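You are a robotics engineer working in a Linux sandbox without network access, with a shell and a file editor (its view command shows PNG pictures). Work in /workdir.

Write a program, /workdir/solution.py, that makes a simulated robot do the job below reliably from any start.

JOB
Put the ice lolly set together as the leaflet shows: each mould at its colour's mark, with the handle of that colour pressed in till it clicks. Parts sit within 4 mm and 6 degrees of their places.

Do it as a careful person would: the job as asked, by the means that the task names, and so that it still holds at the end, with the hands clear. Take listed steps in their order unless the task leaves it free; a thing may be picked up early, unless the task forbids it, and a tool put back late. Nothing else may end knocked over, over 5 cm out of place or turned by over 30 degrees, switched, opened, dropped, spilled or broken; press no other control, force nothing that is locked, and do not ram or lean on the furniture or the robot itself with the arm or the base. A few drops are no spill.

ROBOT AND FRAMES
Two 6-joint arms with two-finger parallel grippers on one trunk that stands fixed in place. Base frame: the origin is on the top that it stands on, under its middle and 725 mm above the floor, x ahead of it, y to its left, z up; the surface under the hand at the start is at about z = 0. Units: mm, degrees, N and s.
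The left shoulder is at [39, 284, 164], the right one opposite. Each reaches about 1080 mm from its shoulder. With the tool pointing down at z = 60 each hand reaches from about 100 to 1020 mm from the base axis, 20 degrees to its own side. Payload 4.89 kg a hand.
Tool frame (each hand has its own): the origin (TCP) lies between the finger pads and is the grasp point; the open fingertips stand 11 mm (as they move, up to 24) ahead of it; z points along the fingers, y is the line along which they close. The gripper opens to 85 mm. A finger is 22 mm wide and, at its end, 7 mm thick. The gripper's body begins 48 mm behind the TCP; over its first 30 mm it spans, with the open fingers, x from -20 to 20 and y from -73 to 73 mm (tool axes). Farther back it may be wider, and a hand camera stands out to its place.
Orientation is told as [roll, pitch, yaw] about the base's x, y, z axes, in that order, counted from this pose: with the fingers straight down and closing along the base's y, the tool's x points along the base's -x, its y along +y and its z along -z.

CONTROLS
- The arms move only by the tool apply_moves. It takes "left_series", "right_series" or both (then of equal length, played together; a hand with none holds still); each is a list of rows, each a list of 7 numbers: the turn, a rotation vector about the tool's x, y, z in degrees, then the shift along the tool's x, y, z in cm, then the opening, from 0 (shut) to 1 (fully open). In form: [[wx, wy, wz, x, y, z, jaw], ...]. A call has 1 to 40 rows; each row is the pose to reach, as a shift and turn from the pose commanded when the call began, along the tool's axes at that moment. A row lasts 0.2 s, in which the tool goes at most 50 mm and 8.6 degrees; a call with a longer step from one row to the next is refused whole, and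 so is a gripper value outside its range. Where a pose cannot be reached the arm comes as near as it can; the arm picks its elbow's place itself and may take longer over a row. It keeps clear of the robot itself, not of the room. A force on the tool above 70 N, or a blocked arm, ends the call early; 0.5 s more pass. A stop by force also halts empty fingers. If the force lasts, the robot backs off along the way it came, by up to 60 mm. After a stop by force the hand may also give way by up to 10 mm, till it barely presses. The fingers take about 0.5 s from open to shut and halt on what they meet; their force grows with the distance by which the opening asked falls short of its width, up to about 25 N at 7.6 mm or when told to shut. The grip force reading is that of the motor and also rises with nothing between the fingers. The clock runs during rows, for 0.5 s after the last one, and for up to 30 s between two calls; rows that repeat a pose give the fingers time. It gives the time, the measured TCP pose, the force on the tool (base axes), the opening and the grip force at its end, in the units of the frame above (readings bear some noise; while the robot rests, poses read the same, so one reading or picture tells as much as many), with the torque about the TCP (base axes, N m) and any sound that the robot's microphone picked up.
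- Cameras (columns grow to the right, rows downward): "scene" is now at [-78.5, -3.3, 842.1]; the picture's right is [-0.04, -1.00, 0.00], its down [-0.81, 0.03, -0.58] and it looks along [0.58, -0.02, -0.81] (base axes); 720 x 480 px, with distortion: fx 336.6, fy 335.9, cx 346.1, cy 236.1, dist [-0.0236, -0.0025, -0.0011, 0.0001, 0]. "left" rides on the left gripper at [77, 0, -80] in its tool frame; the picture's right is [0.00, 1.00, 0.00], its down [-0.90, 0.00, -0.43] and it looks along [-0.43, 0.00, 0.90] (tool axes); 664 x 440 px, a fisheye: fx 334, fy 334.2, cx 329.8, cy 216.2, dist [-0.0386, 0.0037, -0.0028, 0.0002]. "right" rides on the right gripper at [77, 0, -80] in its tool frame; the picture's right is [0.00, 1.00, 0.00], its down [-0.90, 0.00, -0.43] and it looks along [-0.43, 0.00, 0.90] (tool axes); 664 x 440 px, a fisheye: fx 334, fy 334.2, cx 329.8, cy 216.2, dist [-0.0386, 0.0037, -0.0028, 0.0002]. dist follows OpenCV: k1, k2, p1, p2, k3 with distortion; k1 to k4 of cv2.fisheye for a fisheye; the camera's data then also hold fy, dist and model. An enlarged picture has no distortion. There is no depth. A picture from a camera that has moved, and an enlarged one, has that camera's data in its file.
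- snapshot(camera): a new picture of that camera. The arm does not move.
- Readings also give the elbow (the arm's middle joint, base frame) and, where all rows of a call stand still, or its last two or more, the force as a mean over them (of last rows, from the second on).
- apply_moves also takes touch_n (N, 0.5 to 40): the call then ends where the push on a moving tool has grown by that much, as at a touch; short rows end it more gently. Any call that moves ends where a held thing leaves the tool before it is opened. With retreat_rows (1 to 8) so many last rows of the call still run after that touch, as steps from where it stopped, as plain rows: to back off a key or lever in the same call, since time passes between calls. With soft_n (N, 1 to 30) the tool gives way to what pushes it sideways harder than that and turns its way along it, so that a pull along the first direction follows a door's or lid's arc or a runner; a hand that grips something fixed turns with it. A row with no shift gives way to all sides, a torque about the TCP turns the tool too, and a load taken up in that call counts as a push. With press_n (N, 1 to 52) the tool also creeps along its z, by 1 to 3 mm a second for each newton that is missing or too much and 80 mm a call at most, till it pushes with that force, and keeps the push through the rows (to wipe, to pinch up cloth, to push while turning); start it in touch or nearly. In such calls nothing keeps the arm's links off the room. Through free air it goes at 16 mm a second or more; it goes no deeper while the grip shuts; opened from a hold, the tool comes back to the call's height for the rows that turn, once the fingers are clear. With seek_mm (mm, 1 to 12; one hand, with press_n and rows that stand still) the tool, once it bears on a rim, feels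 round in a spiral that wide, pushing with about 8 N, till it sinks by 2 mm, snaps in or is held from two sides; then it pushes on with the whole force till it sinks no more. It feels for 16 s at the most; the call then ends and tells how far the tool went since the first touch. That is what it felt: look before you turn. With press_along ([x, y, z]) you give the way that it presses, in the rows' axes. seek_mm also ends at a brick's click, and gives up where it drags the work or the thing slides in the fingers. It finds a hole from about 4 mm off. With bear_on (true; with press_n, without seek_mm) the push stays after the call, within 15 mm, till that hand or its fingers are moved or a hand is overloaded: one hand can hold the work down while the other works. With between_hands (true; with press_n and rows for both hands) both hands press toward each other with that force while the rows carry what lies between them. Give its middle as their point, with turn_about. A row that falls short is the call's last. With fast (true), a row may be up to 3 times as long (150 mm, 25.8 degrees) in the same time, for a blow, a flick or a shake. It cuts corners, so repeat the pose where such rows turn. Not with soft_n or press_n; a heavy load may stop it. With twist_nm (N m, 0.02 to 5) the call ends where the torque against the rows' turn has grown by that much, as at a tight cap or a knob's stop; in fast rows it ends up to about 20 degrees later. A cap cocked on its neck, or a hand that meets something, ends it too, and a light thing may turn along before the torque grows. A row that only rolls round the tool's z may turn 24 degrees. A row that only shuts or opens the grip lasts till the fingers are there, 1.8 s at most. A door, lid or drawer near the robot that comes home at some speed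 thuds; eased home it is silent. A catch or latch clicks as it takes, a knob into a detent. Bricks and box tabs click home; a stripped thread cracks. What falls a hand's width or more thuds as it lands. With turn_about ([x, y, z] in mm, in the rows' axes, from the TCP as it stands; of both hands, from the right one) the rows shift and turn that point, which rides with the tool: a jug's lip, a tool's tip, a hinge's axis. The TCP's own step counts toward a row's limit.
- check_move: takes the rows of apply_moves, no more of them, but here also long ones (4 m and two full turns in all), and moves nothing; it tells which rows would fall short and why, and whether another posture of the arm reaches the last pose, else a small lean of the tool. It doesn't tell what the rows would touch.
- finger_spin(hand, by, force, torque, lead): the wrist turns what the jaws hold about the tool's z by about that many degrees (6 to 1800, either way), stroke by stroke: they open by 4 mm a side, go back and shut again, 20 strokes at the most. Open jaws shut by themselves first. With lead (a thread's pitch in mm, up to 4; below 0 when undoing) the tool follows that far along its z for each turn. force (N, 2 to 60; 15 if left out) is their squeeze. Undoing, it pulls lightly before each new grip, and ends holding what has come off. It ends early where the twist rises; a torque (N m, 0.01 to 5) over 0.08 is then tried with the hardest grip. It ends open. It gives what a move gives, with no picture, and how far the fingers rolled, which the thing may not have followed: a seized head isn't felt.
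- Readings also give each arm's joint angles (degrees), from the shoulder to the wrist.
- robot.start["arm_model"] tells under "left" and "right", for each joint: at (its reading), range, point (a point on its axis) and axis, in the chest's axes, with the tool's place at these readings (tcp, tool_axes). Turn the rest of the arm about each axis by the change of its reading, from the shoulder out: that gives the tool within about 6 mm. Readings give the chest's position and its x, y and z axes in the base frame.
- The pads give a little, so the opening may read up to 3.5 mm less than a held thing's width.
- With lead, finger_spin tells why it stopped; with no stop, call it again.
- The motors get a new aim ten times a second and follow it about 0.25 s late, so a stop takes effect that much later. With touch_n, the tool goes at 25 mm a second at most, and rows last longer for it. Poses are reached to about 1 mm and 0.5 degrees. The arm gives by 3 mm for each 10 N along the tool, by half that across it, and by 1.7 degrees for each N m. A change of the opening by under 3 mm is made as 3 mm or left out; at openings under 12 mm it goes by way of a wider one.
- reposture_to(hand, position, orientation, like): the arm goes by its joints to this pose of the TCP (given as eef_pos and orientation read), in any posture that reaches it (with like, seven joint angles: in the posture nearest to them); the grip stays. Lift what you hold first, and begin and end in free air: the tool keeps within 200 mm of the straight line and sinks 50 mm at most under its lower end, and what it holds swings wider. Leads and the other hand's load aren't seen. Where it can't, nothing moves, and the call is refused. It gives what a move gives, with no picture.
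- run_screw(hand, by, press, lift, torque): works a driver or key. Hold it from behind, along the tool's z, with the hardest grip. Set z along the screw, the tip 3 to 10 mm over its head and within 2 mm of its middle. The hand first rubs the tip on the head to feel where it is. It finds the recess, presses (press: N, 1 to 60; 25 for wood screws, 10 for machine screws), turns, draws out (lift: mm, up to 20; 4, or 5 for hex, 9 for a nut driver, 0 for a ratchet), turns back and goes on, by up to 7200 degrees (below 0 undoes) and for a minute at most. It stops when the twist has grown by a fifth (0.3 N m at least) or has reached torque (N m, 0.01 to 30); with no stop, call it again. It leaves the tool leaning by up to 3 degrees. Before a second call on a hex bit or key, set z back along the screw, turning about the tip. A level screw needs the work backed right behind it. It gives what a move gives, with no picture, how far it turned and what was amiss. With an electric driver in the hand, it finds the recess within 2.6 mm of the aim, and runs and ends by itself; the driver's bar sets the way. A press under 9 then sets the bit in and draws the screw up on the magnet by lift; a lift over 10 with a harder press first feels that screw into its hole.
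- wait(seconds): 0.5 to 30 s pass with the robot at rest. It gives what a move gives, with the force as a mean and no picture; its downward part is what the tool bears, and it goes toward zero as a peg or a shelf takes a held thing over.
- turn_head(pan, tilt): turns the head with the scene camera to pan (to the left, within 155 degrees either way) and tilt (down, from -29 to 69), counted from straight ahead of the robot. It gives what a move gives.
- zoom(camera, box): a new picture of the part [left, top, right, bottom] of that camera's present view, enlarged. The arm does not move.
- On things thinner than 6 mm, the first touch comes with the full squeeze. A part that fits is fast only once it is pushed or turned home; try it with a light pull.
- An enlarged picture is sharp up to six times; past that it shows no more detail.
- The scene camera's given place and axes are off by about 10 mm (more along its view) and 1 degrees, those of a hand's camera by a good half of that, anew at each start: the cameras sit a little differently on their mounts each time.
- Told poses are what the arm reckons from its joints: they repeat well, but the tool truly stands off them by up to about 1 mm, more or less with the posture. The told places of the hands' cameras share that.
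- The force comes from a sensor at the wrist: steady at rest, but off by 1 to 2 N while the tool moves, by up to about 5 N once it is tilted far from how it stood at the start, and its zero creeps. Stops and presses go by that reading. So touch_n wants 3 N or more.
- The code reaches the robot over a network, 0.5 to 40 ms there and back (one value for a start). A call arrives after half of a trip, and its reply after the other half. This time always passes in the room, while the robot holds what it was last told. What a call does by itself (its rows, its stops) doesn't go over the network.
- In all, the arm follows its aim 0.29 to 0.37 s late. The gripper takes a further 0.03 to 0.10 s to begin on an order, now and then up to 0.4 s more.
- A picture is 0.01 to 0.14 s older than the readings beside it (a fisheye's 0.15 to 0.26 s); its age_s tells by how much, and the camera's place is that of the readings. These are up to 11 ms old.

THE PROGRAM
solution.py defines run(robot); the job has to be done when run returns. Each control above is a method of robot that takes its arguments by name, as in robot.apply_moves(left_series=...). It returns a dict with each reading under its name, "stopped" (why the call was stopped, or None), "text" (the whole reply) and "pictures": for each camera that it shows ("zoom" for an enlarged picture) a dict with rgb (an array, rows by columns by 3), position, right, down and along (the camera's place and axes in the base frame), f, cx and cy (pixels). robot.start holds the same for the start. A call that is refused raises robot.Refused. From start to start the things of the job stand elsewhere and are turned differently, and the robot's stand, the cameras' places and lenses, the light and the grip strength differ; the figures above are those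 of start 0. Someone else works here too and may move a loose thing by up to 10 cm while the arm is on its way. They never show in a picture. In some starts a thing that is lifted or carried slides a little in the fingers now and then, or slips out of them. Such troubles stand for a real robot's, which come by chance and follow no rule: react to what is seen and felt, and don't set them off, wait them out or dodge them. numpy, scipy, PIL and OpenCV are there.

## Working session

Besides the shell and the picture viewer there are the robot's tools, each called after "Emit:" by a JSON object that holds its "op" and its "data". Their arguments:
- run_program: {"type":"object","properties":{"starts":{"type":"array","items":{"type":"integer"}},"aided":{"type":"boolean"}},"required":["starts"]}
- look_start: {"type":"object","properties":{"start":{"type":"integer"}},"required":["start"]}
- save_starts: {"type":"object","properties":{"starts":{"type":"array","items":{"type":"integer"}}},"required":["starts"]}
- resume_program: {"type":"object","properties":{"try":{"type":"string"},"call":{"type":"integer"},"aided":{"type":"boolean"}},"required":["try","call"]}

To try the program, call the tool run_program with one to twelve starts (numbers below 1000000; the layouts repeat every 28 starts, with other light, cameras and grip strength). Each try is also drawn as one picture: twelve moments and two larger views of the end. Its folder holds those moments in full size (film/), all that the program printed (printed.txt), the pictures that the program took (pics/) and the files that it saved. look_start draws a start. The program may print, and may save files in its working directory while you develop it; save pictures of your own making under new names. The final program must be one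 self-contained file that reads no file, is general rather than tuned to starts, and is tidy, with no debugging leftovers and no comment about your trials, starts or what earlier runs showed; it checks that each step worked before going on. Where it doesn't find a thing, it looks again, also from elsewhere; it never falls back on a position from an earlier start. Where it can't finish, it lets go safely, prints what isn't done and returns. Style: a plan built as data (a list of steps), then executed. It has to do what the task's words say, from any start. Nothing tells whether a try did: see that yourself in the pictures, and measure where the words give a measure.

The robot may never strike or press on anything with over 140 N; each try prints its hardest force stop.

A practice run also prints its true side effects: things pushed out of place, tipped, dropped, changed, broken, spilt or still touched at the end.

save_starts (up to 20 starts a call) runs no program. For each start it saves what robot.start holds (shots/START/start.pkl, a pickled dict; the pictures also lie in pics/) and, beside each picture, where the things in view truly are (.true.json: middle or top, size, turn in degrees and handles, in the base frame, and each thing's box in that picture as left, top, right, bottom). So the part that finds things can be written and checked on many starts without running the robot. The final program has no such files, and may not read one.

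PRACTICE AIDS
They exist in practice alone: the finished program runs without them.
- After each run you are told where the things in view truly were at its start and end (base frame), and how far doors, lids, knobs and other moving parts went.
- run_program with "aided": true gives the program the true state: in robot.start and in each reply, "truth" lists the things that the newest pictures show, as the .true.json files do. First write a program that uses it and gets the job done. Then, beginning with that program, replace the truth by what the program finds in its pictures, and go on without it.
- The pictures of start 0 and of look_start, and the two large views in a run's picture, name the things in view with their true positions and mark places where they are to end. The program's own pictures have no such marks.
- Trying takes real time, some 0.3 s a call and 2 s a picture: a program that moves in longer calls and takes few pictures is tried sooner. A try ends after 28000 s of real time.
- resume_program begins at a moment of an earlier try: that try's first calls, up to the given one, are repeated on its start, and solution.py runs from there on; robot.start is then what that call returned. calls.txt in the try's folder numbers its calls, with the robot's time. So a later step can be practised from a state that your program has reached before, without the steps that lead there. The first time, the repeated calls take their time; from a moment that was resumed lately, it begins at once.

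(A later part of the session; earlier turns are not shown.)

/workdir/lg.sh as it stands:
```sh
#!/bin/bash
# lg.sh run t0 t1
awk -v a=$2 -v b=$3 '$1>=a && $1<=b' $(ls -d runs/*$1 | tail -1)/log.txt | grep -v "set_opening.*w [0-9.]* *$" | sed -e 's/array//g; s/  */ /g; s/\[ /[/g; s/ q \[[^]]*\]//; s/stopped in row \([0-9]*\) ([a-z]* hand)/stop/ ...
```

```bash
cd /workdir && sed -n 251,480p src/50_job.py; cat dbg.py inj.py sm.sh
```

```text
        if np.linalg.norm((thing.pose.points(ends) - before.points(ends)) * (1, 1, 0.5), axis=1).max() > 2.2 * thing.round:
            arm.grasp = arm.pose.inverse() * thing.pose
        thing.pose = arm.pose * arm.grasp
        return views

    def drive_home(self, arm, put):
        """Lowers the held thing, feeling for the hole if it lands on the rim; tells whether it may be let go."""
        thing, entry = arm.held, HANDLING[arm.held.kind].entry
        for _ in range(2):
            arm.move(put.shifted(Z * (entry + 12)), step=15)
        unloaded = arm.force
        short = arm.lower(put.shifted(-2 * Z), step=3) - 2
        if thing.kind != "handle":
            if 0.6 * entry < short < entry + 6:
                arm.press(10, seek_mm=4)
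        elif arm.can_press():
            if 3.2 < short < 11 and not thing.clicked:
                arm.press(22, seek_mm=4)
            for force in (22, 50):
                if not thing.clicked and arm.pose.p[2] - put.p[2] < 8:
                    arm.press(force)
        arm.ease_off(unloaded)
        return arm.pose.p[2] - put.p[2] < (20 if thing.kind == "handle" else 0.25 * entry)

    def seat(self, arm, put):
        """Brings the held thing into its place, lets go once it is in, and looks at the result."""
        scene, thing = self.scene, arm.held
        lift, base = HANDLING[thing.kind].lift, scene.moulds[thing.colour] if thing.kind == "handle" else scene.stand
        aside = -70 * scene.board.pose.R[:, 0] * (thing is scene.frame)
        for _ in range(3):
            clear_view = np.outer((0, -25), unit(put.R[:, 0] * (1, 1, 0)))
            arm.travel_to_best(put.shifted(Z * lift + aside + clear_view), np.array([4, 0]))
            views = self.check_grasp(arm)
            if scene.shows(*views, base) and not scene.settle(views, base, [base.pose], sliding(2, 0.2), (4, 2, 1), 0.35):
                raise Lost(base, "is not where it was")
            if thing.kind == "mould":
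                scene.frame.pose = self.goal(scene.frame)
                scene.trace_holes(views)
            put = self.aim(arm, self.goal(thing))
            arm.travel(put.shifted(Z * (lift - 5)))
            if self.drive_home(arm, put):
                break
            arm.move(arm.pose.shifted(Z * (put.p[2] + lift - arm.pose.p[2])), step=15)
        else:
            raise Trouble(f"the {thing} does not go in")
        arm.release()
        thing.pose = self.goal(thing)
        if thing.kind == "handle" and not thing.clicked:
            thing.pose = thing.pose.shifted(4 * Z)
            return
        arm.travel(arm.pose.shifted(aside))
        views = [self.look(arm.camera)]
        seen = scene.settle(views, thing, [thing.pose], sliding(2, 0.2), (3, 1.5), 0.45)
        if thing.kind == "mould":
            scene.tell_ends(views, thing)
        if not (seen and self.is_home(thing)):
            raise Lost(thing, "does not sit in its place")

    def put_down(self, arm, put):
        arm.travel(put.shifted(Z * 50))
        arm.lower(put.shifted(-10 * Z), touch=5, step=3)
        arm.release()

    def recover(self):
        """Backs the working hand off, sets down what it still holds, and looks for what has gone astray."""
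        arm, scene = self.arms[0], self.scene
        if not arm.held and arm.opening < arm.width + 1 < 50:
            arm.set_opening(arm.width + RELEASE_SPARE)
        if arm.pose.p[2] < 170:
            arm.lower(arm.pose.shifted(Z * (180 - arm.pose.p[2])), touch=25)
        if arm.held:
            thing = arm.held
            spots = [scene.board.pose * level(x, y, BOARD_TOP + 36, 0) for x, y in RELAY_SPOTS if thing.kind == "mould"]
            spot = next((spot for spot in spots if is_free(scene, [], thing, spot, 6)), arm.taken_at)
            self.put_down(arm, self.aim(arm, spot))
        if self.slots:
            self.catch_up()
            self.search([thing for thing in scene.things if thing.last_pose])

    # Steps

    def survey(self):
        """Finds everything, and learns how the head's and the left hand's cameras sit."""
        scene, arm = self.scene, self.arms[0]
        board, stand, frame, leaflet = scene.board, scene.stand, scene.frame, scene.leaflet
        for each in self.arms:
            each.unfold()
        for pan, box in ((0, TABLE_VIEW), (-35, WHOLE_VIEW), (35, WHOLE_VIEW)):
            self.robot.turn_head(pan=pan, tilt=60)
            above = self.look(self.head, box)
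            guess = scene.flat_guess(above, board, 0, 450 * X, range(0, 360, 4), span=720, cell=8.0)
            if (scene.settle([above], board, [guess], sliding(20, 4), (16, 8, 4), 0.2)
                    and self.find_flat([above], frame, (30,))):
                break
        else:
            raise Trouble("the board is not to be seen")
        above.balance(board.pose)
        self.find_leaflet([above])
        scene.keep_out.pose, leaflet.margin, from_head = board.pose, 45, unit(above.pose.local(frame.pose.p))

        views = self.look_at(arm, board.pose.at(0, 60, 20), 360)
        if not (views and self.find_flat(views, frame, (30,)) and self.find_flat(views, stand, (0,))):
            raise Trouble("the frame and the stand are not to be seen")
        correction = turn(np.degrees(np.cross(from_head, unit(above.pose.local(frame.pose.p)))))
        before, self.head.mount = above.pose, self.head.mount * Pose(0 * Z, correction)
        for thing in (board, leaflet):
            thing.pose = thing.pose.shifted((above.pose.at(*before.local(thing.pose.p)) - thing.pose.p) * (1, 1, 0))
        flat = {thing: sliding(15, 3) for thing in (board, stand, frame, leaflet)}
        landmarks = {**flat, frame: sliding(0), stand: sliding(0)}
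        scene.adjust([above], landmarks, (16, 10, 6, 3), self.head)
        leaflet.margin = 15

        for x, y, distance in SURVEY_SPOTS:
            views += self.look_at(arm, board.pose.at(x, y, 30), distance, views)
        scene.adjust(views, {thing: flat[thing] for thing in (board, stand, frame)}, (16, 12, 8, 4), arm.camera)
        scene.adjust(views, {thing: flat[thing] for thing in (stand, frame)}, (3, 1.5, 1), arm.camera)
        if len(views) < 3 or scene.support(views, frame) < 0.6:
            raise Trouble("the views of the frame do not agree")
        scene.adjust([above] + views, landmarks, (12, 8, 4, 2), self.head)
        scene.keep_out.pose, leaflet.margin, arm.camera.calibrated = board.pose, 0, True
        for part in scene.parts:
            scene.find_part([above] + views, part)
        self.slots = scene.read_marks(views)
        arm.other.park()
        self.search(scene.parts)
        self.calibrate(arm, views)
        arm.park()

    def fit(self, thing):
        """Brings the frame, a mould or a handle to its place."""
        self.catch_up()
        for _ in range(4):
            self.search([self.scene.stand, self.scene.frame, self.anchor(thing)[0], thing])
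            transfer = not self.is_home(thing) and self.pick_up(thing)
            if not transfer:
                return
            if np.linalg.norm(transfer.goal.p - self.goal(thing).p) < 10:
                self.seat(transfer.arm, transfer.put)
            else:
                transfer.arm.travel(transfer.put.shifted(Z * HANDLING[thing.kind].lift))
                self.check_grasp(transfer.arm)
                self.put_down(transfer.arm, self.aim(transfer.arm, transfer.goal))
        if not self.is_home(thing):
            raise Trouble(f"the {thing} is still not home after several grips")

    def inspect(self):
        """Looks the whole set over from above, and puts right what is not in its place."""
        scene = self.scene
        self.search(scene.things)
        views = self.look_at(self.arms[0], scene.frame.pose.p, 300)
        self.arms[0].park()
        views.append(self.look(self.head, TABLE_VIEW))
        for handle in scene.handles.values():
            if not scene.settle(views, handle, [handle.pose], sliding(2), (3, 1.5), 0.4):
                handle.lose()
        for thing in [scene.frame] + scene.parts:
            if thing.pose is None or not self.is_home(thing):
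                self.fit(thing)

    def restore_leaflet(self):
        leaflet, home = self.scene.leaflet, self.leaflet_home
        if home and np.linalg.norm(leaflet.pose.p - home.p) > 25:
            slide = best_transfer(self.arms, leaflet, home)
            if not slide:
                raise Trouble("no hand can get at the leaflet")
            self.slide_leaflet(slide)
            if np.linalg.norm(leaflet.pose.p - home.p) > 25:
                raise Trouble("the leaflet is not back in its place")

    def withdraw(self):
        for arm in self.arms:
            arm.park()


@dataclass(eq=False)
class Step:
    """Steps of one stage may be taken in any order; a stage begins when those before it are done."""
    stage: int
    title: str
    action: callable
    tries: int = 0


FIND, FRAME, MOULDS, HANDLES, INSPECT, TIDY, WITHDRAW = range(7)
MOST_TRIES = 6


def make_plan(job):
    scene = job.scene
    return [Step(FIND, "find the parts and read the marks", job.survey),
            Step(FRAME, "frame onto the stand's pins", partial(job.fit, scene.frame)),
            *(Step(MOULDS, f"{mould} to its mark", partial(job.fit, mould)) for mould in scene.moulds.values()),
            Step(HANDLES, "leaflet back from where the moulds needed it", job.restore_leaflet),
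            *(Step(HANDLES, f"{handle} clicked in", partial(job.fit, handle)) for handle in scene.handles.values()),
            Step(INSPECT, "look the set over", job.inspect),
            Step(TIDY, "leaflet back in its place", job.restore_leaflet),
            Step(WITHDRAW, "hands clear", job.withdraw)]


def run(robot):
    job = Job(robot)
    todo, undone = make_plan(job), []
    while todo:
        step = min(todo, key=lambda step: (step.stage, step.tries // 2))
        if step.tries == MOST_TRIES or (undone and undone[0].stage < step.stage < TIDY):
            undone.append(step)
            todo.remove(step)
            continue
        step.tries += 1
        try:
            step.action()
            todo.remove(step)
        except (Trouble, robot.Refused) as trouble:
            print(f"{step.title}: {trouble}")
            with suppress(Trouble, robot.Refused):
                job.recover()
    if undone:
        print("Not done:", "; ".join(step.title for step in undone))
    else:
        print("The lolly set is put together.")


# ---- debug harness
import pickle,sys,time,traceback
np.set_printoptions(precision=1,suppress=True,linewidth=250)
_LOG=[];_T={};_t0=time.time();_F=open('log.txt','w');_bad=[0]
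class Abort(Exception): pass
def _p(*a): print(f'{time.time()-_t0:4.0f}',*a,file=_F,flush=True)
def _tn(t): return f'{t.colour} lolly {t.kind}' if t.round else 'lolly '+t.kind
def _err(t):
    q=_T.get(_tn(t))
    if t.pose is None or not q: return f'{t}: {t.pose and t.pose.p} true {q and (q["centre"],q["tilt"])}'
    return f'{t}: err {(t.pose.p-q["centre"])[:3 if t.round or t.kind=="frame" else 2]} tilt {angle(t.pose.z,Z):.1f}/{q["tilt"]}'+('' if t.round else f' yaw {(yaw_of(t.pose)-q["yaw"])%180-90:.2f}')
def _wrap(c,n):
    f=getattr(c,n)
    def deco(g): setattr(c,n,lambda *a,**k:g(f,*a,**k))
    return deco
@_wrap(Job,'look')
def _(f,s,cam,box=CLOSE_VIEW):
    class R:
        def zoom(_,**k):
            r=rb.zoom(**k); R.r=r; return r
    rb=s.robot; s.robot=R()
    try: v=f(s,cam,box)
    finally: s.robot=rb
    for q in R.r.get('truth') or []:
        o=_T.get(q['name']); _T[q['name']]=q; t=[t for t in s.scene.things if _tn(t)==q['name']]
        if o and t and t[0].pose and np.hypot(*(np.array(o['centre'])-q['centre'])[:2])>4 and np.hypot(*(t[0].pose.p-q['centre'])[:2])>4: _p('!! MOVED',q['name'],o['centre'],q['centre'],q['tilt'])
    v.n=len(_LOG); tag=sys._getframe(2).f_code.co_name
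    _LOG.append(dict(pic={k:x for k,x in R.r['pictures']['zoom'].items() if k!='rgb'},cam=cam.name,mount=(cam.mount.p,cam.mount.R),balls=v.robot_balls,mounts={c.name:(c.mount.p,c.mount.R) for c in [s.head]+[a.camera for a in s.arms]},poses={str(t):(t.pose.p,t.pose.R) for t in s.scene.known()},truth=dict(_T),tag=tag,slots=s.slots,tool={a.side:(a.pose.p,a.pose.R,float(a.width)) for a in s.arms},held=str(s.arms[0].held),cur=getattr(s,'cur',None)))
    pickle.dump(_LOG,open('log.pkl','wb')); _p('pic',v.n,cam.name,tag)
    return v
@_wrap(Arm,'move')
def _(f,s,goal,*a,**k):
    try:
        r=f(s,goal,*a,**k); return r
    except Trouble as e: r={'text':'TROUBLE '+str(e)}; raise
    except Exception as e: r={'text':'EXC '+str(e)}; raise
    finally: _p(' ',s.side[0],sys._getframe(2).f_code.co_name,goal.p,'d',s.pose.p-goal.p,f'tilt {angle(s.pose.z,-Z):.0f} q',s.joints[[0,1,3,4,5,6]].round().astype(int),'F',s.force,'w',s.width,{x:k[x] for x in k if x.endswith(('_n','mm'))} or '',[l[:110] for l in r['text'].split('\n') if not l.startswith(('left','right','time_s','chest','head','hardest','stops so'))] or '')
@_wrap(Scene,'settle')
def _(f,s,V,t,*a,**k):
    r=f(s,V,t,*a,**k); _p('#',sys._getframe(2).f_code.co_name,[v.n for v in V],r,f'{s.support(V,t):.2f}' if t.pose else '',_err(t)); return r
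@_wrap(Scene,'adjust')
def _(f,s,V,sp,re_,cam=None):
    f(s,V,sp,re_,cam)
    if cam: _p('# cal',cam.name,cam.mount.p,Rotation.from_matrix(cam.mount.R).as_rotvec(degrees=True).round(2).tolist(),*[_err(t)+f' {s.support(V,t):.2f}' for t in list(sp)[:4]])
@_wrap(Job,'check_grasp')
def _(f,s,arm):
    t=arm.held; P=t.pose; r=f(s,arm); q=_T.get(_tn(t))
    _p('GRASP' if q and np.linalg.norm(q['centre']-P.p)>2.5 or np.linalg.norm(t.pose.p-P.p)>(.01 if t.round else 2) else 'grasp',t,'true slide',*(((q['centre']-P.p)@arm.pose.R,q['tilt']) if q else ()),'seen',(t.pose.p-P.p)@arm.pose.R,f'{angle(t.pose.z,P.z):.1f}'); return r
@_wrap(Thing,'lose')
def _(f,s): _p('!! lose',sys._getframe(2).f_code.co_name,_err(s)); f(s)
@_wrap(Scene,'mouth_evidence')
def _(f,s,V,t):
    r=f(s,V,t); _p('# mouth',f'{r:.2f}',_err(t)); return r
@_wrap(Job,'choose')
def _(f,s,t):
    s.cur=str(t); x=f(s,t); _p('== choose',t,x.arm.side,f'{angle(x.pick.z,-Z):.0f}>{angle(x.put.z,-Z):.0f} cost {x.cost:.0f}',x.goal.p); return x
@_wrap(Job,'recover')
def _(f,s):
    _p('!! TROUBLE',sys.exc_info()[1]); _bad[0]+=1
    if _bad[0]>MAXBAD: raise Abort
    try: f(s)
    except Trouble as e: _p('!! in recover',e); raise
_run=run;MAXBAD=3
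def run(robot):
    try: _run(robot)
    except Abort: print('ABORT')
    except Exception: _p(traceback.format_exc()); print(traceback.format_exc()[-600:])
    _p('end')

# ---- drop injection (development only)
MAXBAD=16;_dropped=set();_rng=[None];PROB={'handle':.6,'mould':.3,'frame':.3,'leaflet':0}
@_wrap(Job,'seat')
def _(f,s,arm,put):
    t=arm.held; _rng[0]=_rng[0] or np.random.default_rng(int(abs(s.robot.start['left_eef_pos'][0])*10)+SEED); r=_rng[0]
    if t not in _dropped:
        _dropped.add(t)
        if r.random()<PROB[t.kind]:
            st=[arm.pose]+arm.route(arm.pose,put.shifted(Z*HANDLING[t.kind].lift))
            if len(st)==2:
                ln=arm.linkage.line(*st); k=int(r.random()*(len(ln)-1)); arm.move(ln[k]); arm.held=None; _p('!! INJECT',t,t.pose.p)
                arm.move(ln[-1],opening=arm.width+10,step=20); t.pose=arm.pose*arm.grasp; raise Lost(t,'dropped on purpose')
    return f(s,arm,put)
SEED=0
#!/bin/bash
for d in runs/$1_start*; do echo "== $d"; grep -E "GRASP|!!| False |Error|line [0-9]+, in| end|seek_mm|choose.*(cost [2-9][0-9]|leaflet)" $d/log.txt | grep -vE "identify.*None|on purpose|lose __init__|comes_to_rest|, -7[0-9][0-9]" | sed -e 's/array//g; s/  */ /g; s/\[ /[/g; s/ mould/M/; s/ handle/H/; s/true slide//; s/press .*seek_mm.*first touch: \(\[[^]]*\]\).*/seek \1/; s/ lolly//; s/\.0\([],]\)/\1/g; s/find_part \[[^]]*\]/find_part/; s/^ //' | uniq -f1 | cut -c1-110 | head -${2:-14}; done
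```

Emit:
{"op": "run_program", "data": {"starts": [23,3,7,11,12,19,25,27], "aided": true}}

```text
start 23: the program ran to its end; ended at 619 s after 320 calls; force stops 0; side effects: none; picture: runs/022_start23/film.png
truly, at the start (base frame, mm): lolly frame middle [390.0, -90.0, 30.0], turned 90.0 degrees; red lolly mould middle [446.0, -532.0, 17.0], turned 2.0 degrees; orange lolly mould middle [373.0, -548.0, 36.0], turned -42.0 degrees; yellow lolly mould middle [465.0, -310.0, 48.0], turned 90.0 degrees; green lolly mould middle [390.0, -310.0, 48.0], turned 90.0 degrees; blue lolly mould middle [390.0, -380.0, 48.0], turned 90.0 degrees; purple lolly mould middle [465.0, -380.0, 48.0], turned 90.0 degrees; red lolly handle middle [450.0, 85.0, 64.0], turned 90.0 degrees; orange lolly handle middle [610.0, 150.0, 64.0], turned 90.0 degrees; yellow lolly handle middle [530.0, 150.0, 64.0], turned 90.0 degrees; green lolly handle middle [610.0, 85.0, 64.0], turned 90.0 degrees; blue lolly handle middle [450.0, 150.0, 64.0], turned 90.0 degrees; purple lolly handle middle [530.0, 85.0, 64.0], turned 90.0 degrees; lolly stand middle [550.0, -135.0, 39.0], turned 90.0 degrees; lolly board middle [500.0, -150.0, 33.0], turned 90.0 degrees; lolly leaflet middle [188.0, -50.0, 133.0], turned 94.0 degrees
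truly, at the end (base frame, mm): lolly frame middle [551.0, -134.0, 56.0], turned 90.0 degrees; red lolly mould middle [549.0, -264.0, 58.0], turned 15.0 degrees; orange lolly mould middle [550.0, -213.0, 58.0], turned 19.0 degrees; yellow lolly mould middle [551.0, -162.0, 58.0], turned 104.0 degrees; green lolly mould middle [552.0, -108.0, 58.0], turned 120.0 degrees; blue lolly mould middle [552.0, -57.0, 58.0], turned 135.0 degrees; purple lolly mould middle [549.0, -5.0, 58.0], turned 134.0 degrees; red lolly handle middle [549.0, -264.0, 86.0], turned 45.0 degrees; orange lolly handle middle [550.0, -213.0, 86.0], turned 61.0 degrees; yellow lolly handle middle [551.0, -162.0, 86.0], turned 60.0 degrees; green lolly handle middle [552.0, -108.0, 86.0], turned 76.0 degrees; blue lolly handle middle [552.0, -57.0, 86.0], turned 75.0 degrees; purple lolly handle middle [549.0, -5.0, 86.0], turned 90.0 degrees
The lolly set is put together.

start 3: the program ran to its end; ended at 509 s after 274 calls; force stops 0; side effects: none; picture: runs/022_start3/film.png
truly, at the start (base frame, mm): lolly frame middle [390.0, 10.0, 30.0], turned 90.0 degrees; red lolly mould middle [415.0, -416.0, 36.0], turned -42.0 degrees; orange lolly mould middle [390.0, -350.0, 48.0], turned 90.0 degrees; yellow lolly mould middle [481.0, -169.0, 48.0], turned 1.0 degrees; green lolly mould middle [390.0, -210.0, 48.0], turned 90.0 degrees; blue lolly mould middle [390.0, -280.0, 48.0], turned 90.0 degrees; purple lolly mould middle [502.0, -305.0, 48.0], turned 126.0 degrees; red lolly handle middle [450.0, 185.0, 64.0], turned 90.0 degrees; orange lolly handle middle [610.0, 250.0, 64.0], turned 90.0 degrees; yellow lolly handle middle [530.0, 250.0, 64.0], turned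 90.0 degrees; green lolly handle middle [610.0, 185.0, 64.0], turned 90.0 degrees; blue lolly handle middle [450.0, 250.0, 64.0], turned 90.0 degrees; purple lolly handle middle [530.0, 185.0, 64.0], turned 90.0 degrees; lolly board middle [500.0, -50.0, 33.0], turned 90.0 degrees; lolly stand middle [550.0, -35.0, 39.0], turned 90.0 degrees
truly, at the end (base frame, mm): lolly frame middle [551.0, -35.0, 56.0], turned 90.0 degrees; red lolly mould middle [552.0, -166.0, 58.0], turned -26.0 degrees; orange lolly mould middle [551.0, -113.0, 58.0], turned 75.0 degrees; yellow lolly mould middle [550.0, -61.0, 58.0], turned -28.0 degrees; green lolly mould middle [550.0, -10.0, 58.0], turned 105.0 degrees; blue lolly mould middle [551.0, 43.0, 58.0], turned 120.0 degrees; purple lolly mould middle [551.0, 94.0, 58.0], turned 156.0 degrees; red lolly handle middle [552.0, -166.0, 86.0], turned 60.0 degrees; orange lolly handle middle [551.0, -113.0, 86.0], turned 60.0 degrees; yellow lolly handle middle [550.0, -61.0, 86.0], turned 60.0 degrees; green lolly handle middle [550.0, -10.0, 86.0], turned 75.0 degrees; blue lolly handle middle [551.0, 43.0, 86.0], turned 75.0 degrees; purple lolly handle middle [551.0, 94.0, 86.0], turned 75.0 degrees
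The lolly set is put together.

start 7: the program ran to its end; ended at 477 s after 281 calls; force stops 0; side effects: none; picture: runs/022_start7/film.png
truly, at the start (base frame, mm): lolly frame middle [269.0, -71.0, 30.0], turned 135.0 degrees; red lolly mould middle [658.0, -289.0, 36.0], turned -155.0 degrees; orange lolly mould middle [563.0, -403.0, 36.0], turned 117.0 degrees; yellow lolly mould middle [477.0, -173.0, 48.0], turned 135.0 degrees; green lolly mould middle [424.0, -226.0, 48.0], turned 135.0 degrees; blue lolly mould middle [512.0, -260.0, 48.0], turned -118.0 degrees; purple lolly mould middle [554.0, -188.0, 48.0], turned -165.0 degrees; red lolly handle middle [187.0, 95.0, 64.0], turned 135.0 degrees; orange lolly handle middle [255.0, 255.0, 64.0], turned 135.0 degrees; yellow lolly handle middle [198.0, 198.0, 64.0], turned 135.0 degrees; green lolly handle middle [301.0, 209.0, 64.0], turned 135.0 degrees; blue lolly handle middle [141.0, 141.0, 64.0], turned 135.0 degrees; purple lolly handle middle [244.0, 152.0, 64.0], turned 135.0 degrees; lolly stand middle [414.0, 11.0, 39.0], turned 135.0 degrees; lolly leaflet middle [258.0, -345.0, 133.0], turned 126.0 degrees; lolly board middle [389.0, -35.0, 33.0], turned 135.0 degrees
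truly, at the end (base frame, mm): lolly frame middle [413.0, 10.0, 56.0], turned 135.0 degrees; red lolly mould middle [505.0, -81.0, 58.0], turned -153.0 degrees; orange lolly mould middle [470.0, -44.0, 58.0], turned 117.0 degrees; yellow lolly mould middle [431.0, -8.0, 58.0], turned 150.0 degrees; green lolly mould middle [395.0, 28.0, 58.0], turned 149.0 degrees; blue lolly mould middle [357.0, 65.0, 58.0], turned -103.0 degrees; purple lolly mould middle [320.0, 103.0, 58.0], turned -150.0 degrees; red lolly handle middle [505.0, -81.0, 86.0], turned 151.0 degrees; orange lolly handle middle [470.0, -44.0, 86.0], turned 106.0 degrees; yellow lolly handle middle [431.0, -8.0, 86.0], turned 119.0 degrees; green lolly handle middle [395.0, 28.0, 86.0], turned 120.0 degrees; blue lolly handle middle [357.0, 65.0, 86.0], turned 151.0 degrees; purple lolly handle middle [320.0, 103.0, 86.0], turned 134.0 degrees
The lolly set is put together.

start 11: the program ran to its end; ended at 518 s after 283 calls; force stops 0; side effects: none; picture: runs/022_start11/film.png
truly, at the start (base frame, mm): lolly frame middle [390.0, 10.0, 30.0], turned 90.0 degrees; red lolly mould middle [511.0, -377.0, 48.0], turned 4.0 degrees; orange lolly mould middle [389.0, -449.0, 36.0], turned 91.0 degrees; yellow lolly mould middle [465.0, -210.0, 48.0], turned 90.0 degrees; green lolly mould middle [390.0, -210.0, 48.0], turned 90.0 degrees; blue lolly mould middle [390.0, -280.0, 48.0], turned 90.0 degrees; purple lolly mould middle [465.0, -280.0, 48.0], turned 90.0 degrees; red lolly handle middle [450.0, 185.0, 64.0], turned 90.0 degrees; orange lolly handle middle [610.0, 250.0, 64.0], turned 90.0 degrees; yellow lolly handle middle [530.0, 250.0, 64.0], turned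 90.0 degrees; green lolly handle middle [610.0, 185.0, 64.0], turned 90.0 degrees; blue lolly handle middle [450.0, 250.0, 64.0], turned 90.0 degrees; purple lolly handle middle [530.0, 185.0, 64.0], turned 90.0 degrees; lolly stand middle [550.0, -35.0, 39.0], turned 90.0 degrees; lolly board middle [500.0, -50.0, 33.0], turned 90.0 degrees; lolly leaflet middle [223.0, -108.0, 133.0], turned 86.0 degrees
truly, at the end (base frame, mm): lolly frame middle [549.0, -35.0, 56.0], turned 90.0 degrees; red lolly mould middle [550.0, -164.0, 58.0], turned -12.0 degrees; orange lolly mould middle [549.0, -112.0, 58.0], turned 101.0 degrees; yellow lolly mould middle [549.0, -60.0, 58.0], turned 106.0 degrees; green lolly mould middle [549.0, -8.0, 58.0], turned 120.0 degrees; blue lolly mould middle [549.0, 44.0, 58.0], turned 120.0 degrees; purple lolly mould middle [549.0, 95.0, 58.0], turned 121.0 degrees; red lolly handle middle [550.0, -164.0, 86.0], turned 60.0 degrees; orange lolly handle middle [549.0, -112.0, 86.0], turned 60.0 degrees; yellow lolly handle middle [549.0, -60.0, 86.0], turned 62.0 degrees; green lolly handle middle [549.0, -8.0, 86.0], turned 75.0 degrees; blue lolly handle middle [549.0, 44.0, 86.0], turned 76.0 degrees; purple lolly handle middle [549.0, 95.0, 86.0], turned 75.0 degrees
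The lolly set is put together.

start 12: the program ran to its end; ended at 537 s after 290 calls; force stops 0; side effects: none; picture: runs/022_start12/film.png
truly, at the start (base frame, mm): lolly frame middle [390.0, 10.0, 30.0], turned 90.0 degrees; red lolly mould middle [413.0, -428.0, 36.0], turned -119.0 degrees; orange lolly mould middle [390.0, -350.0, 48.0], turned 90.0 degrees; yellow lolly mould middle [465.0, -210.0, 48.0], turned 90.0 degrees; green lolly mould middle [390.0, -210.0, 48.0], turned 90.0 degrees; blue lolly mould middle [390.0, -280.0, 48.0], turned 90.0 degrees; purple lolly mould middle [484.0, -314.0, 48.0], turned -146.0 degrees; red lolly handle middle [450.0, 185.0, 64.0], turned 90.0 degrees; orange lolly handle middle [610.0, 250.0, 64.0], turned 90.0 degrees; yellow lolly handle middle [530.0, 250.0, 64.0], turned 90.0 degrees; green lolly handle middle [610.0, 185.0, 64.0], turned 90.0 degrees; blue lolly handle middle [450.0, 250.0, 64.0], turned 90.0 degrees; purple lolly handle middle [530.0, 185.0, 64.0], turned 90.0 degrees; lolly board middle [500.0, -50.0, 33.0], turned 90.0 degrees; lolly stand middle [550.0, -35.0, 39.0], turned 90.0 degrees
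truly, at the end (base frame, mm): lolly frame middle [550.0, -35.0, 56.0], turned 90.0 degrees; red lolly mould middle [550.0, -164.0, 58.0], turned -82.0 degrees; orange lolly mould middle [550.0, -113.0, 58.0], turned 119.0 degrees; yellow lolly mould middle [550.0, -60.0, 58.0], turned 98.0 degrees; green lolly mould middle [549.0, -9.0, 58.0], turned 105.0 degrees; blue lolly mould middle [551.0, 44.0, 58.0], turned 120.0 degrees; purple lolly mould middle [549.0, 94.0, 58.0], turned -117.0 degrees; red lolly handle middle [550.0, -164.0, 86.0], turned 60.0 degrees; orange lolly handle middle [550.0, -113.0, 86.0], turned 59.0 degrees; yellow lolly handle middle [550.0, -60.0, 86.0], turned 60.0 degrees; green lolly handle middle [549.0, -9.0, 86.0], turned 75.0 degrees; blue lolly handle middle [551.0, 44.0, 86.0], turned 75.0 degrees; purple lolly handle middle [549.0, 94.0, 86.0], turned 75.0 degrees
The lolly set is put together.

start 19: the program ran to its end; ended at 475 s after 276 calls; force stops 0; side effects: none; picture: runs/022_start19/film.png
truly, at the start (base frame, mm): lolly frame middle [269.0, -71.0, 30.0], turned 135.0 degrees; red lolly mould middle [624.0, -337.0, 36.0], turned 27.0 degrees; orange lolly mould middle [573.0, -389.0, 36.0], turned 16.0 degrees; yellow lolly mould middle [442.0, -153.0, 48.0], turned -39.0 degrees; green lolly mould middle [424.0, -226.0, 48.0], turned 135.0 degrees; blue lolly mould middle [474.0, -276.0, 48.0], turned 135.0 degrees; purple lolly mould middle [527.0, -223.0, 48.0], turned 135.0 degrees; red lolly handle middle [187.0, 95.0, 64.0], turned 135.0 degrees; orange lolly handle middle [255.0, 255.0, 64.0], turned 135.0 degrees; yellow lolly handle middle [198.0, 198.0, 64.0],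 turned 135.0 degrees; green lolly handle middle [301.0, 209.0, 64.0], turned 135.0 degrees; blue lolly handle middle [141.0, 141.0, 64.0], turned 135.0 degrees; purple lolly handle middle [244.0, 152.0, 64.0], turned 135.0 degrees; lolly leaflet middle [178.0, -268.0, 133.0], turned 127.0 degrees; lolly stand middle [414.0, 11.0, 39.0], turned 135.0 degrees; lolly board middle [389.0, -35.0, 33.0], turned 135.0 degrees
truly, at the end (base frame, mm): lolly frame middle [413.0, 10.0, 56.0], turned 135.0 degrees; red lolly mould middle [505.0, -83.0, 58.0], turned 42.0 degrees; orange lolly mould middle [468.0, -46.0, 58.0], turned 31.0 degrees; yellow lolly mould middle [431.0, -9.0, 58.0], turned -25.0 degrees; green lolly mould middle [395.0, 28.0, 58.0], turned 150.0 degrees; blue lolly mould middle [358.0, 65.0, 58.0], turned 150.0 degrees; purple lolly mould middle [320.0, 102.0, 58.0], turned 150.0 degrees; red lolly handle middle [505.0, -83.0, 86.0], turned 150.0 degrees; orange lolly handle middle [468.0, -46.0, 86.0], turned 105.0 degrees; yellow lolly handle middle [431.0, -9.0, 86.0], turned 119.0 degrees; green lolly handle middle [395.0, 28.0, 86.0], turned 121.0 degrees; blue lolly handle middle [358.0, 65.0, 86.0], turned 150.0 degrees; purple lolly handle middle [320.0, 102.0, 86.0], turned 135.0 degrees
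The lolly set is put together.

start 25: the program ran to its end; ended at 604 s after 316 calls; force stops 0; side effects: none; picture: runs/022_start25/film.png
truly, at the start (base frame, mm): lolly frame middle [390.0, -90.0, 30.0], turned 90.0 degrees; red lolly mould middle [512.0, -489.0, 48.0], turned 86.0 degrees; orange lolly mould middle [424.0, -525.0, 36.0], turned -32.0 degrees; yellow lolly mould middle [465.0, -310.0, 48.0], turned 90.0 degrees; green lolly mould middle [390.0, -310.0, 48.0], turned 90.0 degrees; blue lolly mould middle [390.0, -380.0, 48.0], turned 90.0 degrees; purple lolly mould middle [465.0, -380.0, 48.0], turned 90.0 degrees; red lolly handle middle [450.0, 85.0, 64.0], turned 90.0 degrees; orange lolly handle middle [610.0, 150.0, 64.0], turned 90.0 degrees; yellow lolly handle middle [530.0, 150.0, 64.0], turned 90.0 degrees; green lolly handle middle [610.0, 85.0, 64.0], turned 90.0 degrees; blue lolly handle middle [450.0, 150.0, 64.0], turned 90.0 degrees; purple lolly handle middle [530.0, 85.0, 64.0], turned 90.0 degrees; lolly leaflet middle [192.0, -66.0, 133.0], turned 87.0 degrees; lolly stand middle [550.0, -135.0, 39.0], turned 90.0 degrees; lolly board middle [500.0, -150.0, 33.0], turned 90.0 degrees
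truly, at the end (base frame, mm): lolly frame middle [551.0, -135.0, 56.0], turned 90.0 degrees; red lolly mould middle [549.0, -264.0, 58.0], turned 101.0 degrees; orange lolly mould middle [550.0, -214.0, 58.0], turned 28.0 degrees; yellow lolly mould middle [551.0, -162.0, 58.0], turned 105.0 degrees; green lolly mould middle [551.0, -110.0, 58.0], turned 120.0 degrees; blue lolly mould middle [550.0, -58.0, 58.0], turned 136.0 degrees; purple lolly mould middle [550.0, -6.0, 58.0], turned 135.0 degrees; red lolly handle middle [549.0, -264.0, 86.0], turned 75.0 degrees; orange lolly handle middle [550.0, -214.0, 86.0], turned 60.0 degrees; yellow lolly handle middle [551.0, -162.0, 86.0], turned 60.0 degrees; green lolly handle middle [550.0, -110.0, 86.0], turned 75.0 degrees; blue lolly handle middle [550.0, -58.0, 86.0], turned 75.0 degrees; purple lolly handle middle [550.0, -6.0, 86.0], turned 90.0 degrees
The lolly set is put together.

start 27: the program ran to its end; ended at 489 s after 272 calls; force stops 0; side effects: none; picture: runs/022_start27/film.png
truly, at the start (base frame, mm): lolly frame middle [269.0, -71.0, 30.0], turned 135.0 degrees; red lolly mould middle [594.0, -369.0, 36.0], turned -152.0 degrees; orange lolly mould middle [523.0, -325.0, 48.0], turned 135.0 degrees; yellow lolly mould middle [477.0, -173.0, 48.0], turned 135.0 degrees; green lolly mould middle [424.0, -226.0, 48.0], turned 135.0 degrees; blue lolly mould middle [474.0, -276.0, 48.0], turned 135.0 degrees; purple lolly mould middle [527.0, -223.0, 48.0], turned 135.0 degrees; red lolly handle middle [187.0, 95.0, 64.0], turned 135.0 degrees; orange lolly handle middle [255.0, 255.0, 64.0], turned 135.0 degrees; yellow lolly handle middle [198.0, 198.0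, 64.0], turned 135.0 degrees; green lolly handle middle [301.0, 209.0, 64.0], turned 135.0 degrees; blue lolly handle middle [141.0, 141.0, 64.0], turned 135.0 degrees; purple lolly handle middle [244.0, 152.0, 64.0], turned 135.0 degrees; lolly leaflet middle [185.0, -223.0, 133.0], turned 133.0 degrees; lolly stand middle [414.0, 11.0, 39.0], turned 135.0 degrees
truly, at the end (base frame, mm): lolly frame middle [414.0, 10.0, 56.0], turned 135.0 degrees; red lolly mould middle [505.0, -83.0, 58.0], turned -136.0 degrees; orange lolly mould middle [468.0, -47.0, 58.0], turned 150.0 degrees; yellow lolly mould middle [431.0, -9.0, 58.0], turned 151.0 degrees; green lolly mould middle [395.0, 26.0, 58.0], turned 150.0 degrees; blue lolly mould middle [358.0, 63.0, 58.0], turned 150.0 degrees; purple lolly mould middle [322.0, 101.0, 58.0], turned 149.0 degrees; red lolly handle middle [505.0, -83.0, 86.0], turned 151.0 degrees; orange lolly handle middle [468.0, -47.0, 86.0], turned 105.0 degrees; yellow lolly handle middle [431.0, -9.0, 86.0], turned 111.0 degrees; green lolly handle middle [395.0, 26.0, 86.0], turned 120.0 degrees; blue lolly handle middle [358.0, 63.0, 86.0], turned 150.0 degrees; purple lolly handle middle [322.0, 101.0, 86.0], turned 135.0 degrees
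The lolly set is put together.
```

```bash
cd /workdir && ./sm.sh 022 10
```

```text
== runs/022_start11
214 l seek [-1, -1.7, -33.5]
361 l seek [-4.2, 1, -3.4]
366 GRASP purpleM  [-0.8 0.1 -2.4] 7 seen [-2.8 -0. -0. ] 4.5
398 l seek [-0.8, -3.1, -35.4]
408 # tell_ends [37] False 0.96 redH: err [0.1 0.4 0. ] tilt 0.0/0
460 # tell_ends [41] False 0.96 orangeH: err [0.2 0.5 0. ] tilt 0.0/0
495 # tell_ends [45] False 1.00 yellowH: err [0. 0.3 0. ] tilt 0.0/0
535 # tell_ends [49] False 0.94 greenH: err [0.3 0.6 0. ] tilt 0.0/0
564 # tell_ends [53] False 1.00 blueH: err [0. 0.3 0. ] tilt 0.0/0
593 # tell_ends [57] False 0.96 purpleH: err [0.1 0.4 0. ] tilt 0.0/0
== runs/022_start12
214 r seek [-0.6, -1.7, -34.4]
383 # tell_ends [42] False 0.92 redH: err [-0.1 -0.2 0. ] tilt 0.0/0
424 # tell_ends [46] False 0.92 orangeH: err [0.1 1.1 0. ] tilt 0.0/0
471 # tell_ends [50] False 1.00 yellowH: err [0.3 0.7 0. ] tilt 0.0/0
508 # tell_ends [54] False 0.98 greenH: err [0.4 0.4 0. ] tilt 0.0/0
543 # tell_ends [58] False 1.00 blueH: err [0.1 0.5 0. ] tilt 0.0/0
579 # tell_ends [62] False 0.92 purpleH: err [0.7 0.7 0. ] tilt 0.0/0
616 end
== runs/022_start19
346 # tell_ends [37] False 1.00 redH: err [0.9 0.9 0. ] tilt 0.0/0
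381 # tell_ends [41] False 1.00 orangeH: err [0.1 -0.1 0. ] tilt 0.0/0
416 # tell_ends [45] False 1.00 yellowH: err [0.6 0.2 0. ] tilt 0.0/0
452 # tell_ends [49] False 0.90 greenH: err [-0.2 0. 0. ] tilt 0.0/0
489 # tell_ends [53] False 1.00 blueH: err [0.8 0.4 0. ] tilt 0.0/0
518 # tell_ends [57] False 0.98 purpleH: err [0.8 -0.1 0. ] tilt 0.0/0
546 end
== runs/022_start23
481 # tell_ends [48] False 0.88 redH: err [-0.4 0.5 0. ] tilt 0.0/0
516 # tell_ends [52] False 0.85 orangeH: err [-0.5 0.6 0. ] tilt 0.0/0
555 # tell_ends [56] False 1.00 yellowH: err [-0.3 0.6 0. ] tilt 0.0/0
594 # tell_ends [60] False 1.00 greenH: err [-0.6 0.8 0. ] tilt 0.0/0
626 # tell_ends [64] False 1.00 blueH: err [-0.3 0.7 0. ] tilt 0.0/0
653 # tell_ends [68] False 0.90 purpleH: err [-0.1 0.6 0. ] tilt 0.0/0
684 end
== runs/022_start25
431 # tell_ends [45] False 0.88 redH: err [0.8 0.1 0. ] tilt 0.0/0
479 # tell_ends [49] False 0.92 orangeH: err [0.8 0.3 0. ] tilt 0.0/0
519 # tell_ends [53] False 1.00 yellowH: err [0.9 0.3 0. ] tilt 0.0/0
557 # tell_ends [57] False 0.98 greenH: err [1. 0. 0.] tilt 0.0/0
597 # tell_ends [61] False 1.00 blueH: err [0.9 0.2 0. ] tilt 0.0/0
633 # tell_ends [65] False 0.98 purpleH: err [0.9 0.1 0. ] tilt 0.0/0
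668 end
== runs/022_start27
202 l seek [-0.3, -0.4, -33.9]
371 # tell_ends [37] False 1.00 redH: err [0.3 0.6 0. ] tilt 0.0/0
408 # tell_ends [41] False 0.98 orangeH: err [-1. -0.4 0. ] tilt 0.0/0
446 # tell_ends [45] False 0.98 yellowH: err [-0.2 -0.2 0. ] tilt 0.0/0
486 # tell_ends [49] False 0.83 greenH: err [-0.7 -0.6 0. ] tilt 0.0/0
525 # tell_ends [53] False 1.00 blueH: err [0.4 0.6 0. ] tilt 0.0/0
553 # tell_ends [57] False 0.98 purpleH: err [-0.1 -0.3 0. ] tilt 0.0/0
583 end
== runs/022_start3
375 # tell_ends [37] False 0.88 redH: err [-0.3 0.5 0. ] tilt 0.0/0
412 # tell_ends [41] False 0.94 orangeH: err [-0.3 0.7 0. ] tilt 0.0/0
459 # tell_ends [45] False 0.98 yellowH: err [0. 0.5 0. ] tilt 0.0/0
501 # tell_ends [49] False 1.00 greenH: err [-0. 0.5 0. ] tilt 0.0/0
532 # tell_ends [53] False 1.00 blueH: err [-0.4 0.6 0. ] tilt 0.0/0
570 # tell_ends [57] False 0.96 purpleH: err [-0.1 0.6 0. ] tilt 0.0/0
601 end
== runs/022_start7
341 # tell_ends [37] False 0.98 redH: err [0.6 1. 0. ] tilt 0.0/0
379 # tell_ends [41] False 1.00 orangeH: err [-0.8 0. 0. ] tilt 0.0/0
425 # tell_ends [45] False 0.98 yellowH: err [-0. 0.5 0. ] tilt 0.0/0
466 # tell_ends [49] False 0.96 greenH: err [-0.9 -0. 0. ] tilt 0.0/0
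502 # tell_ends [53] False 1.00 blueH: err [0.6 0.9 0. ] tilt 0.0/0
530 # tell_ends [57] False 0.98 purpleH: err [0.1 0.6 0. ] tilt 0.0/0
560 end
```

View /workdir/runs/022_start23/film.png

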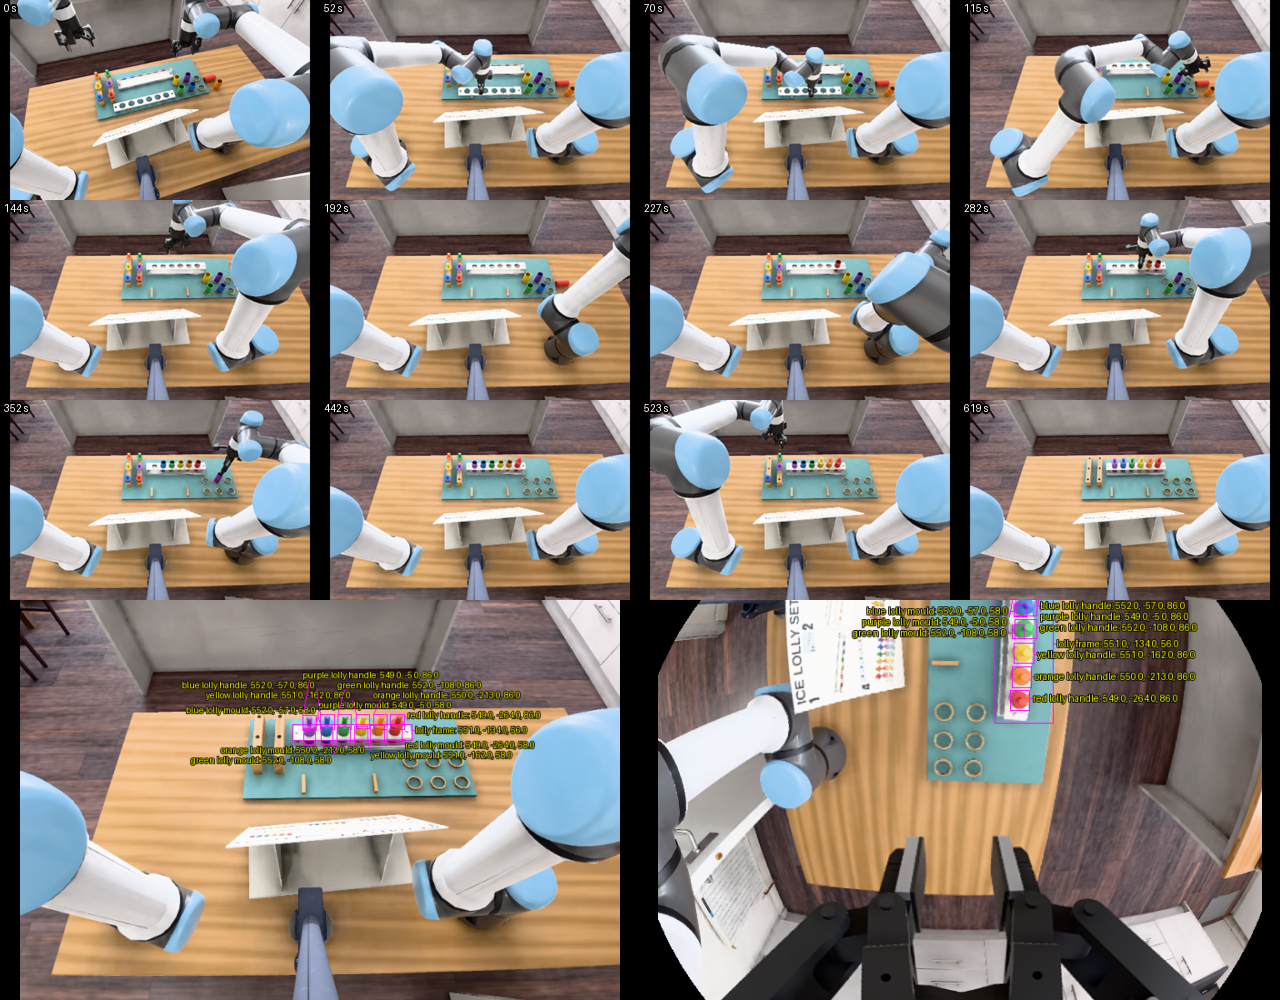

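```bash
cd /workdir && sed -i 's/identify.\*None|/identify.*None|tell_ends.*False 0.[89]|tell_ends.*False 1.00|/' sm.sh && ./lg.sh 022_start11 335 405 200 | head -50; cat > t18.py <<'E'
import pickle,glob,numpy as np,sys
for d in sorted(glob.glob('runs/0[12]*_start*')):
    try: L=pickle.load(open(d+'/log.pkl','rb'))
    except Exception: continue
    if '021' in d: continue
    try: S=__import__('json').load(open('shots/%s/pics/000_scene.true.json'%d.split('start')[1]))
    except Exception as e: S=None
    prev={}; touched=set()
    if S:
        for q in (S if isinstance(S,list) else S.get('things',[])): prev[q['name']]=np.array(q['centre'])
    for i,l in enumerate(L):
        if 'held' not in l: break
        touched.add(l['held'])
        for n,q in l['truth'].items():
            c=np.array(q['centre']); s=n.replace('lolly ','')
            if n in prev and np.linalg.norm(prev[n]-c)>4 and s not in touched and 'leaflet' not in n: print(d,i,l['tag'],l.get('cur'),n,prev[n],c)
            prev[n]=c
E
python t18.py | head -20
```

```text
 338 l lower [549.5 96.5 85.1] d [0.6 0. 35.2] tilt 0 F [0.9 -0.3 0.7] w 35.4 {'touch_n': 8.0} ['stop: touch; the commanded pose now li']
 361 l press [550.1 96.5 120.3] d [-4. 1.3 -3.4] tilt 1 F [0.7 -0.4 0.8] w 35.4 {'press_n': 10, 'seek_mm': 4} ['the left tool went since the first touch: [-4.2, 1.0, -3.4]', 'stop: it sank and bears a
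 364 l seat [546.1 97.8 183.1] d [-0.4 0.1 0.3] tilt 1 F [0.8 -0.3 0. ] w 35.4 
 365 l travel [549.6 71.5 183.1] d [0.2 -0.7 -0.4] tilt 0 F [0.2 0.6 -0.5] w 35.4 
 366 # check_grasp [34] True 0.69 purple mould: err [-0.1 -2. -2.4] tilt 4.6/7
 366 GRASP purple mould true slide [-0.8 0.1 -2.4] 7 seen [-2.8 -0. -0. ] 4.5
 366 # seat [34] True 0.74 stand: err [0.1 0.2] tilt 0.0/0 yaw 0.17
 367 l travel [549. 95.8 178.2] d [0.3 0.6 0.6] tilt 5 F [0.4 -0.6 0.2] w 35.4 
 369 l drive_home [549. 95.8 137.2] d [0.1 -0.5 -0.4] tilt 4 F [0.1 0.1 0. ] w 35.4 
 370 l drive_home [549. 95.8 137.2] d [0.1 0.2 -0.3] tilt 5 F [0.2 0.1 0. ] w 35.4 
 373 l lower [549. 95.8 85.2] d [-0. 0.1 34. ] tilt 5 F [0.5 -0.6 1.8] w 35.4 {'touch_n': 8.0} ['stop: touch; the commanded pose now li']
 398 l press [549. 95.9 119.2] d [-0.6 -3.3 -35.2] tilt 5 F [-0.1 -0.3 1.2] w 35.4 {'press_n': 10, 'seek_mm': 4} ['the left tool went since the first touch: [-0.8, -3.1, -35.4]', 'stop: it sank and be
 402 l release [548.4 92.6 180. ] d [-0.3 0.4 -0.2] tilt 5 F [0.4 0.4 -0.5] w 47.3 
 403 # seat [35] True 0.97 purple mould: err [0.5 0.6 -0. ] tilt 0.0/0
 403 # mouth 0.33 purple mould: err [0.5 0.6 -0. ] tilt 0.0/0
 405 == choose red handle left 0>0 cost 6 [550.6 -163.2 86. ]
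runs/015_start0 33 check_grasp orange mould lolly stand [550. -35.  39.] [546. -37.  39.]
runs/018_start15 40 catch_up blue mould blue lolly mould [ 390. -280.   48.] [493. -98.  48.]
runs/019_start15 44 catch_up green mould green lolly mould [ 391. -210.   48.] [ 453. -142.   48.]
```

```bash
cd /workdir && ./lg.sh 022_start11 305 338 220 | head -40; ./lg.sh 022_start11 180 215 220 | head -30; grep -h "stop: it sank" runs/022_start11/log.txt | cut -c150-400
```

```text
 307 l ease_off [549.5 44.9 89.9] d [-0.1 0. -2. ] tilt 0 F [0.2 0.5 0.7] w 35.4 {'touch_n': 40} 
 310 l release [549.4 44.9 183.9] d [-0.2 0. 0.3] tilt 0 F [0. 0.1 -0.5] w 47.3 
 311 # seat [30] True 0.97 blue mould: err [-0.2 -0.1 -0. ] tilt 0.0/0
 311 # mouth 0.32 blue mould: err [-0.2 -0.1 -0. ] tilt 0.0/0
 312 == choose purple mould left 0>0 cost 1 [549.4 96.9 58. ]
 313 l travel [466.6 -279.5 153.8] d [-0.6 0.2 0.4] tilt 0 F [1.1 0.4 0.4] w 47.3 
 315 # follow_part [32] True 0.95 purple mould: err [0.4 0.5 0.6] tilt 0.9/0
 316 # comes_to_rest [32] True 0.94 purple mould: err [0.6 0.8 0. ] tilt 0.0/0
 316 # mouth 0.31 purple mould: err [0.6 0.8 0. ] tilt 0.0/0
 317 l travel [465.6 -279.2 125. ] d [0.2 -0.1 0.6] tilt 0 F [0.3 0. 0.4] w 55.1 
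 320 l lower [465.6 -279.2 77. ] d [0.4 -0.2 -0.1] tilt 0 F [0.9 0.1 0.4] w 55.1 {'touch_n': 6} 
 324 l pick_up [465.9 -279.4 173.1] d [-0.1 0.3 0. ] tilt 0 F [0.7 -0.3 -0.7] w 35.4 
 327 l travel [549.4 71.9 183. ] d [-1. 0.2 -0.5] tilt 0 F [0.5 -0.4 0. ] w 35.4 
 328 # check_grasp [33] True 0.94 purple mould: err [0.4 0.6 1. ] tilt 0.8/0
 328 grasp purple mould true slide [-1.1 -0.4 -0.6] 0 seen [0. 0. 0.] 0.0
 329 # seat [33] True 0.71 stand: err [0.2 1.4] tilt 0.0/0 yaw 0.06
 332 l travel [549.5 96.5 178.1] d [0.1 0.1 -0.1] tilt 0 F [0.4 -0.5 -0.2] w 35.4 
 333 l drive_home [549.5 96.5 137.1] d [-0. 0.3 0.4] tilt 0 F [0.9 0. 0.1] w 35.4 
 334 l drive_home [549.5 96.5 137.1] d [0.1 -0.8 0.3] tilt 0 F [0.5 0. -0.1] w 35.4 
 338 l lower [549.5 96.5 85.1] d [0.6 0. 35.2] tilt 0 F [0.9 -0.3 0.7] w 35.4 {'touch_n': 8.0} ['stop: touch; the commanded pose now li']
 180 l pick_up [390. -449. 161.5] d [-0.1 0.3 0. ] tilt 15 F [1.6 -0.3 -0.9] w 35.4 
 183 l travel [550.2 -136.5 183. ] d [1. -0.7 -0.1] tilt 15 F [1.2 -0.2 -0.8] w 34.7 
 184 # check_grasp [17] True 0.90 orange mould: err [0.3 -0.2 -0.2] tilt 0.5/1
 184 grasp orange mould true slide [0.2 -0.4 0.3] 1 seen [0. 0. 0.] 0.0
 184 # seat [17] True 0.78 stand: err [0. 0.7] tilt 0.0/0 yaw 0.08
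 186 l travel [550. -111.5 178.5] d [-0.3 -0.2 -0.5] tilt 15 F [1.6 -0.6 -0.2] w 34.7 
 187 l drive_home [550. -111.5 137.5] d [-0.1 -0.3 0.4] tilt 15 F [1.6 0.5 -0.1] w 34.7 
 188 l drive_home [550. -111.5 137.5] d [0.1 0.6 -0.3] tilt 15 F [1.1 -0.4 -0.3] w 34.7 
 192 l lower [550. -111.5 85.5] d [-0.1 -0.5 35.4] tilt 15 F [1.9 -2. 0.1] w 34.7 {'touch_n': 8.0} ['stop: touch; the commanded pose now li']
 214 l press [549.9 -112. 120.9] d [-1.1 -1.7 -33.6] tilt 12 F [0.7 -0.1 0.3] w 34.7 {'press_n': 10, 'seek_mm': 4} ['the left tool went since the first touch: [-1.0, -1.7, -33.5]', 'stop: it sank and bears again, or is h
```

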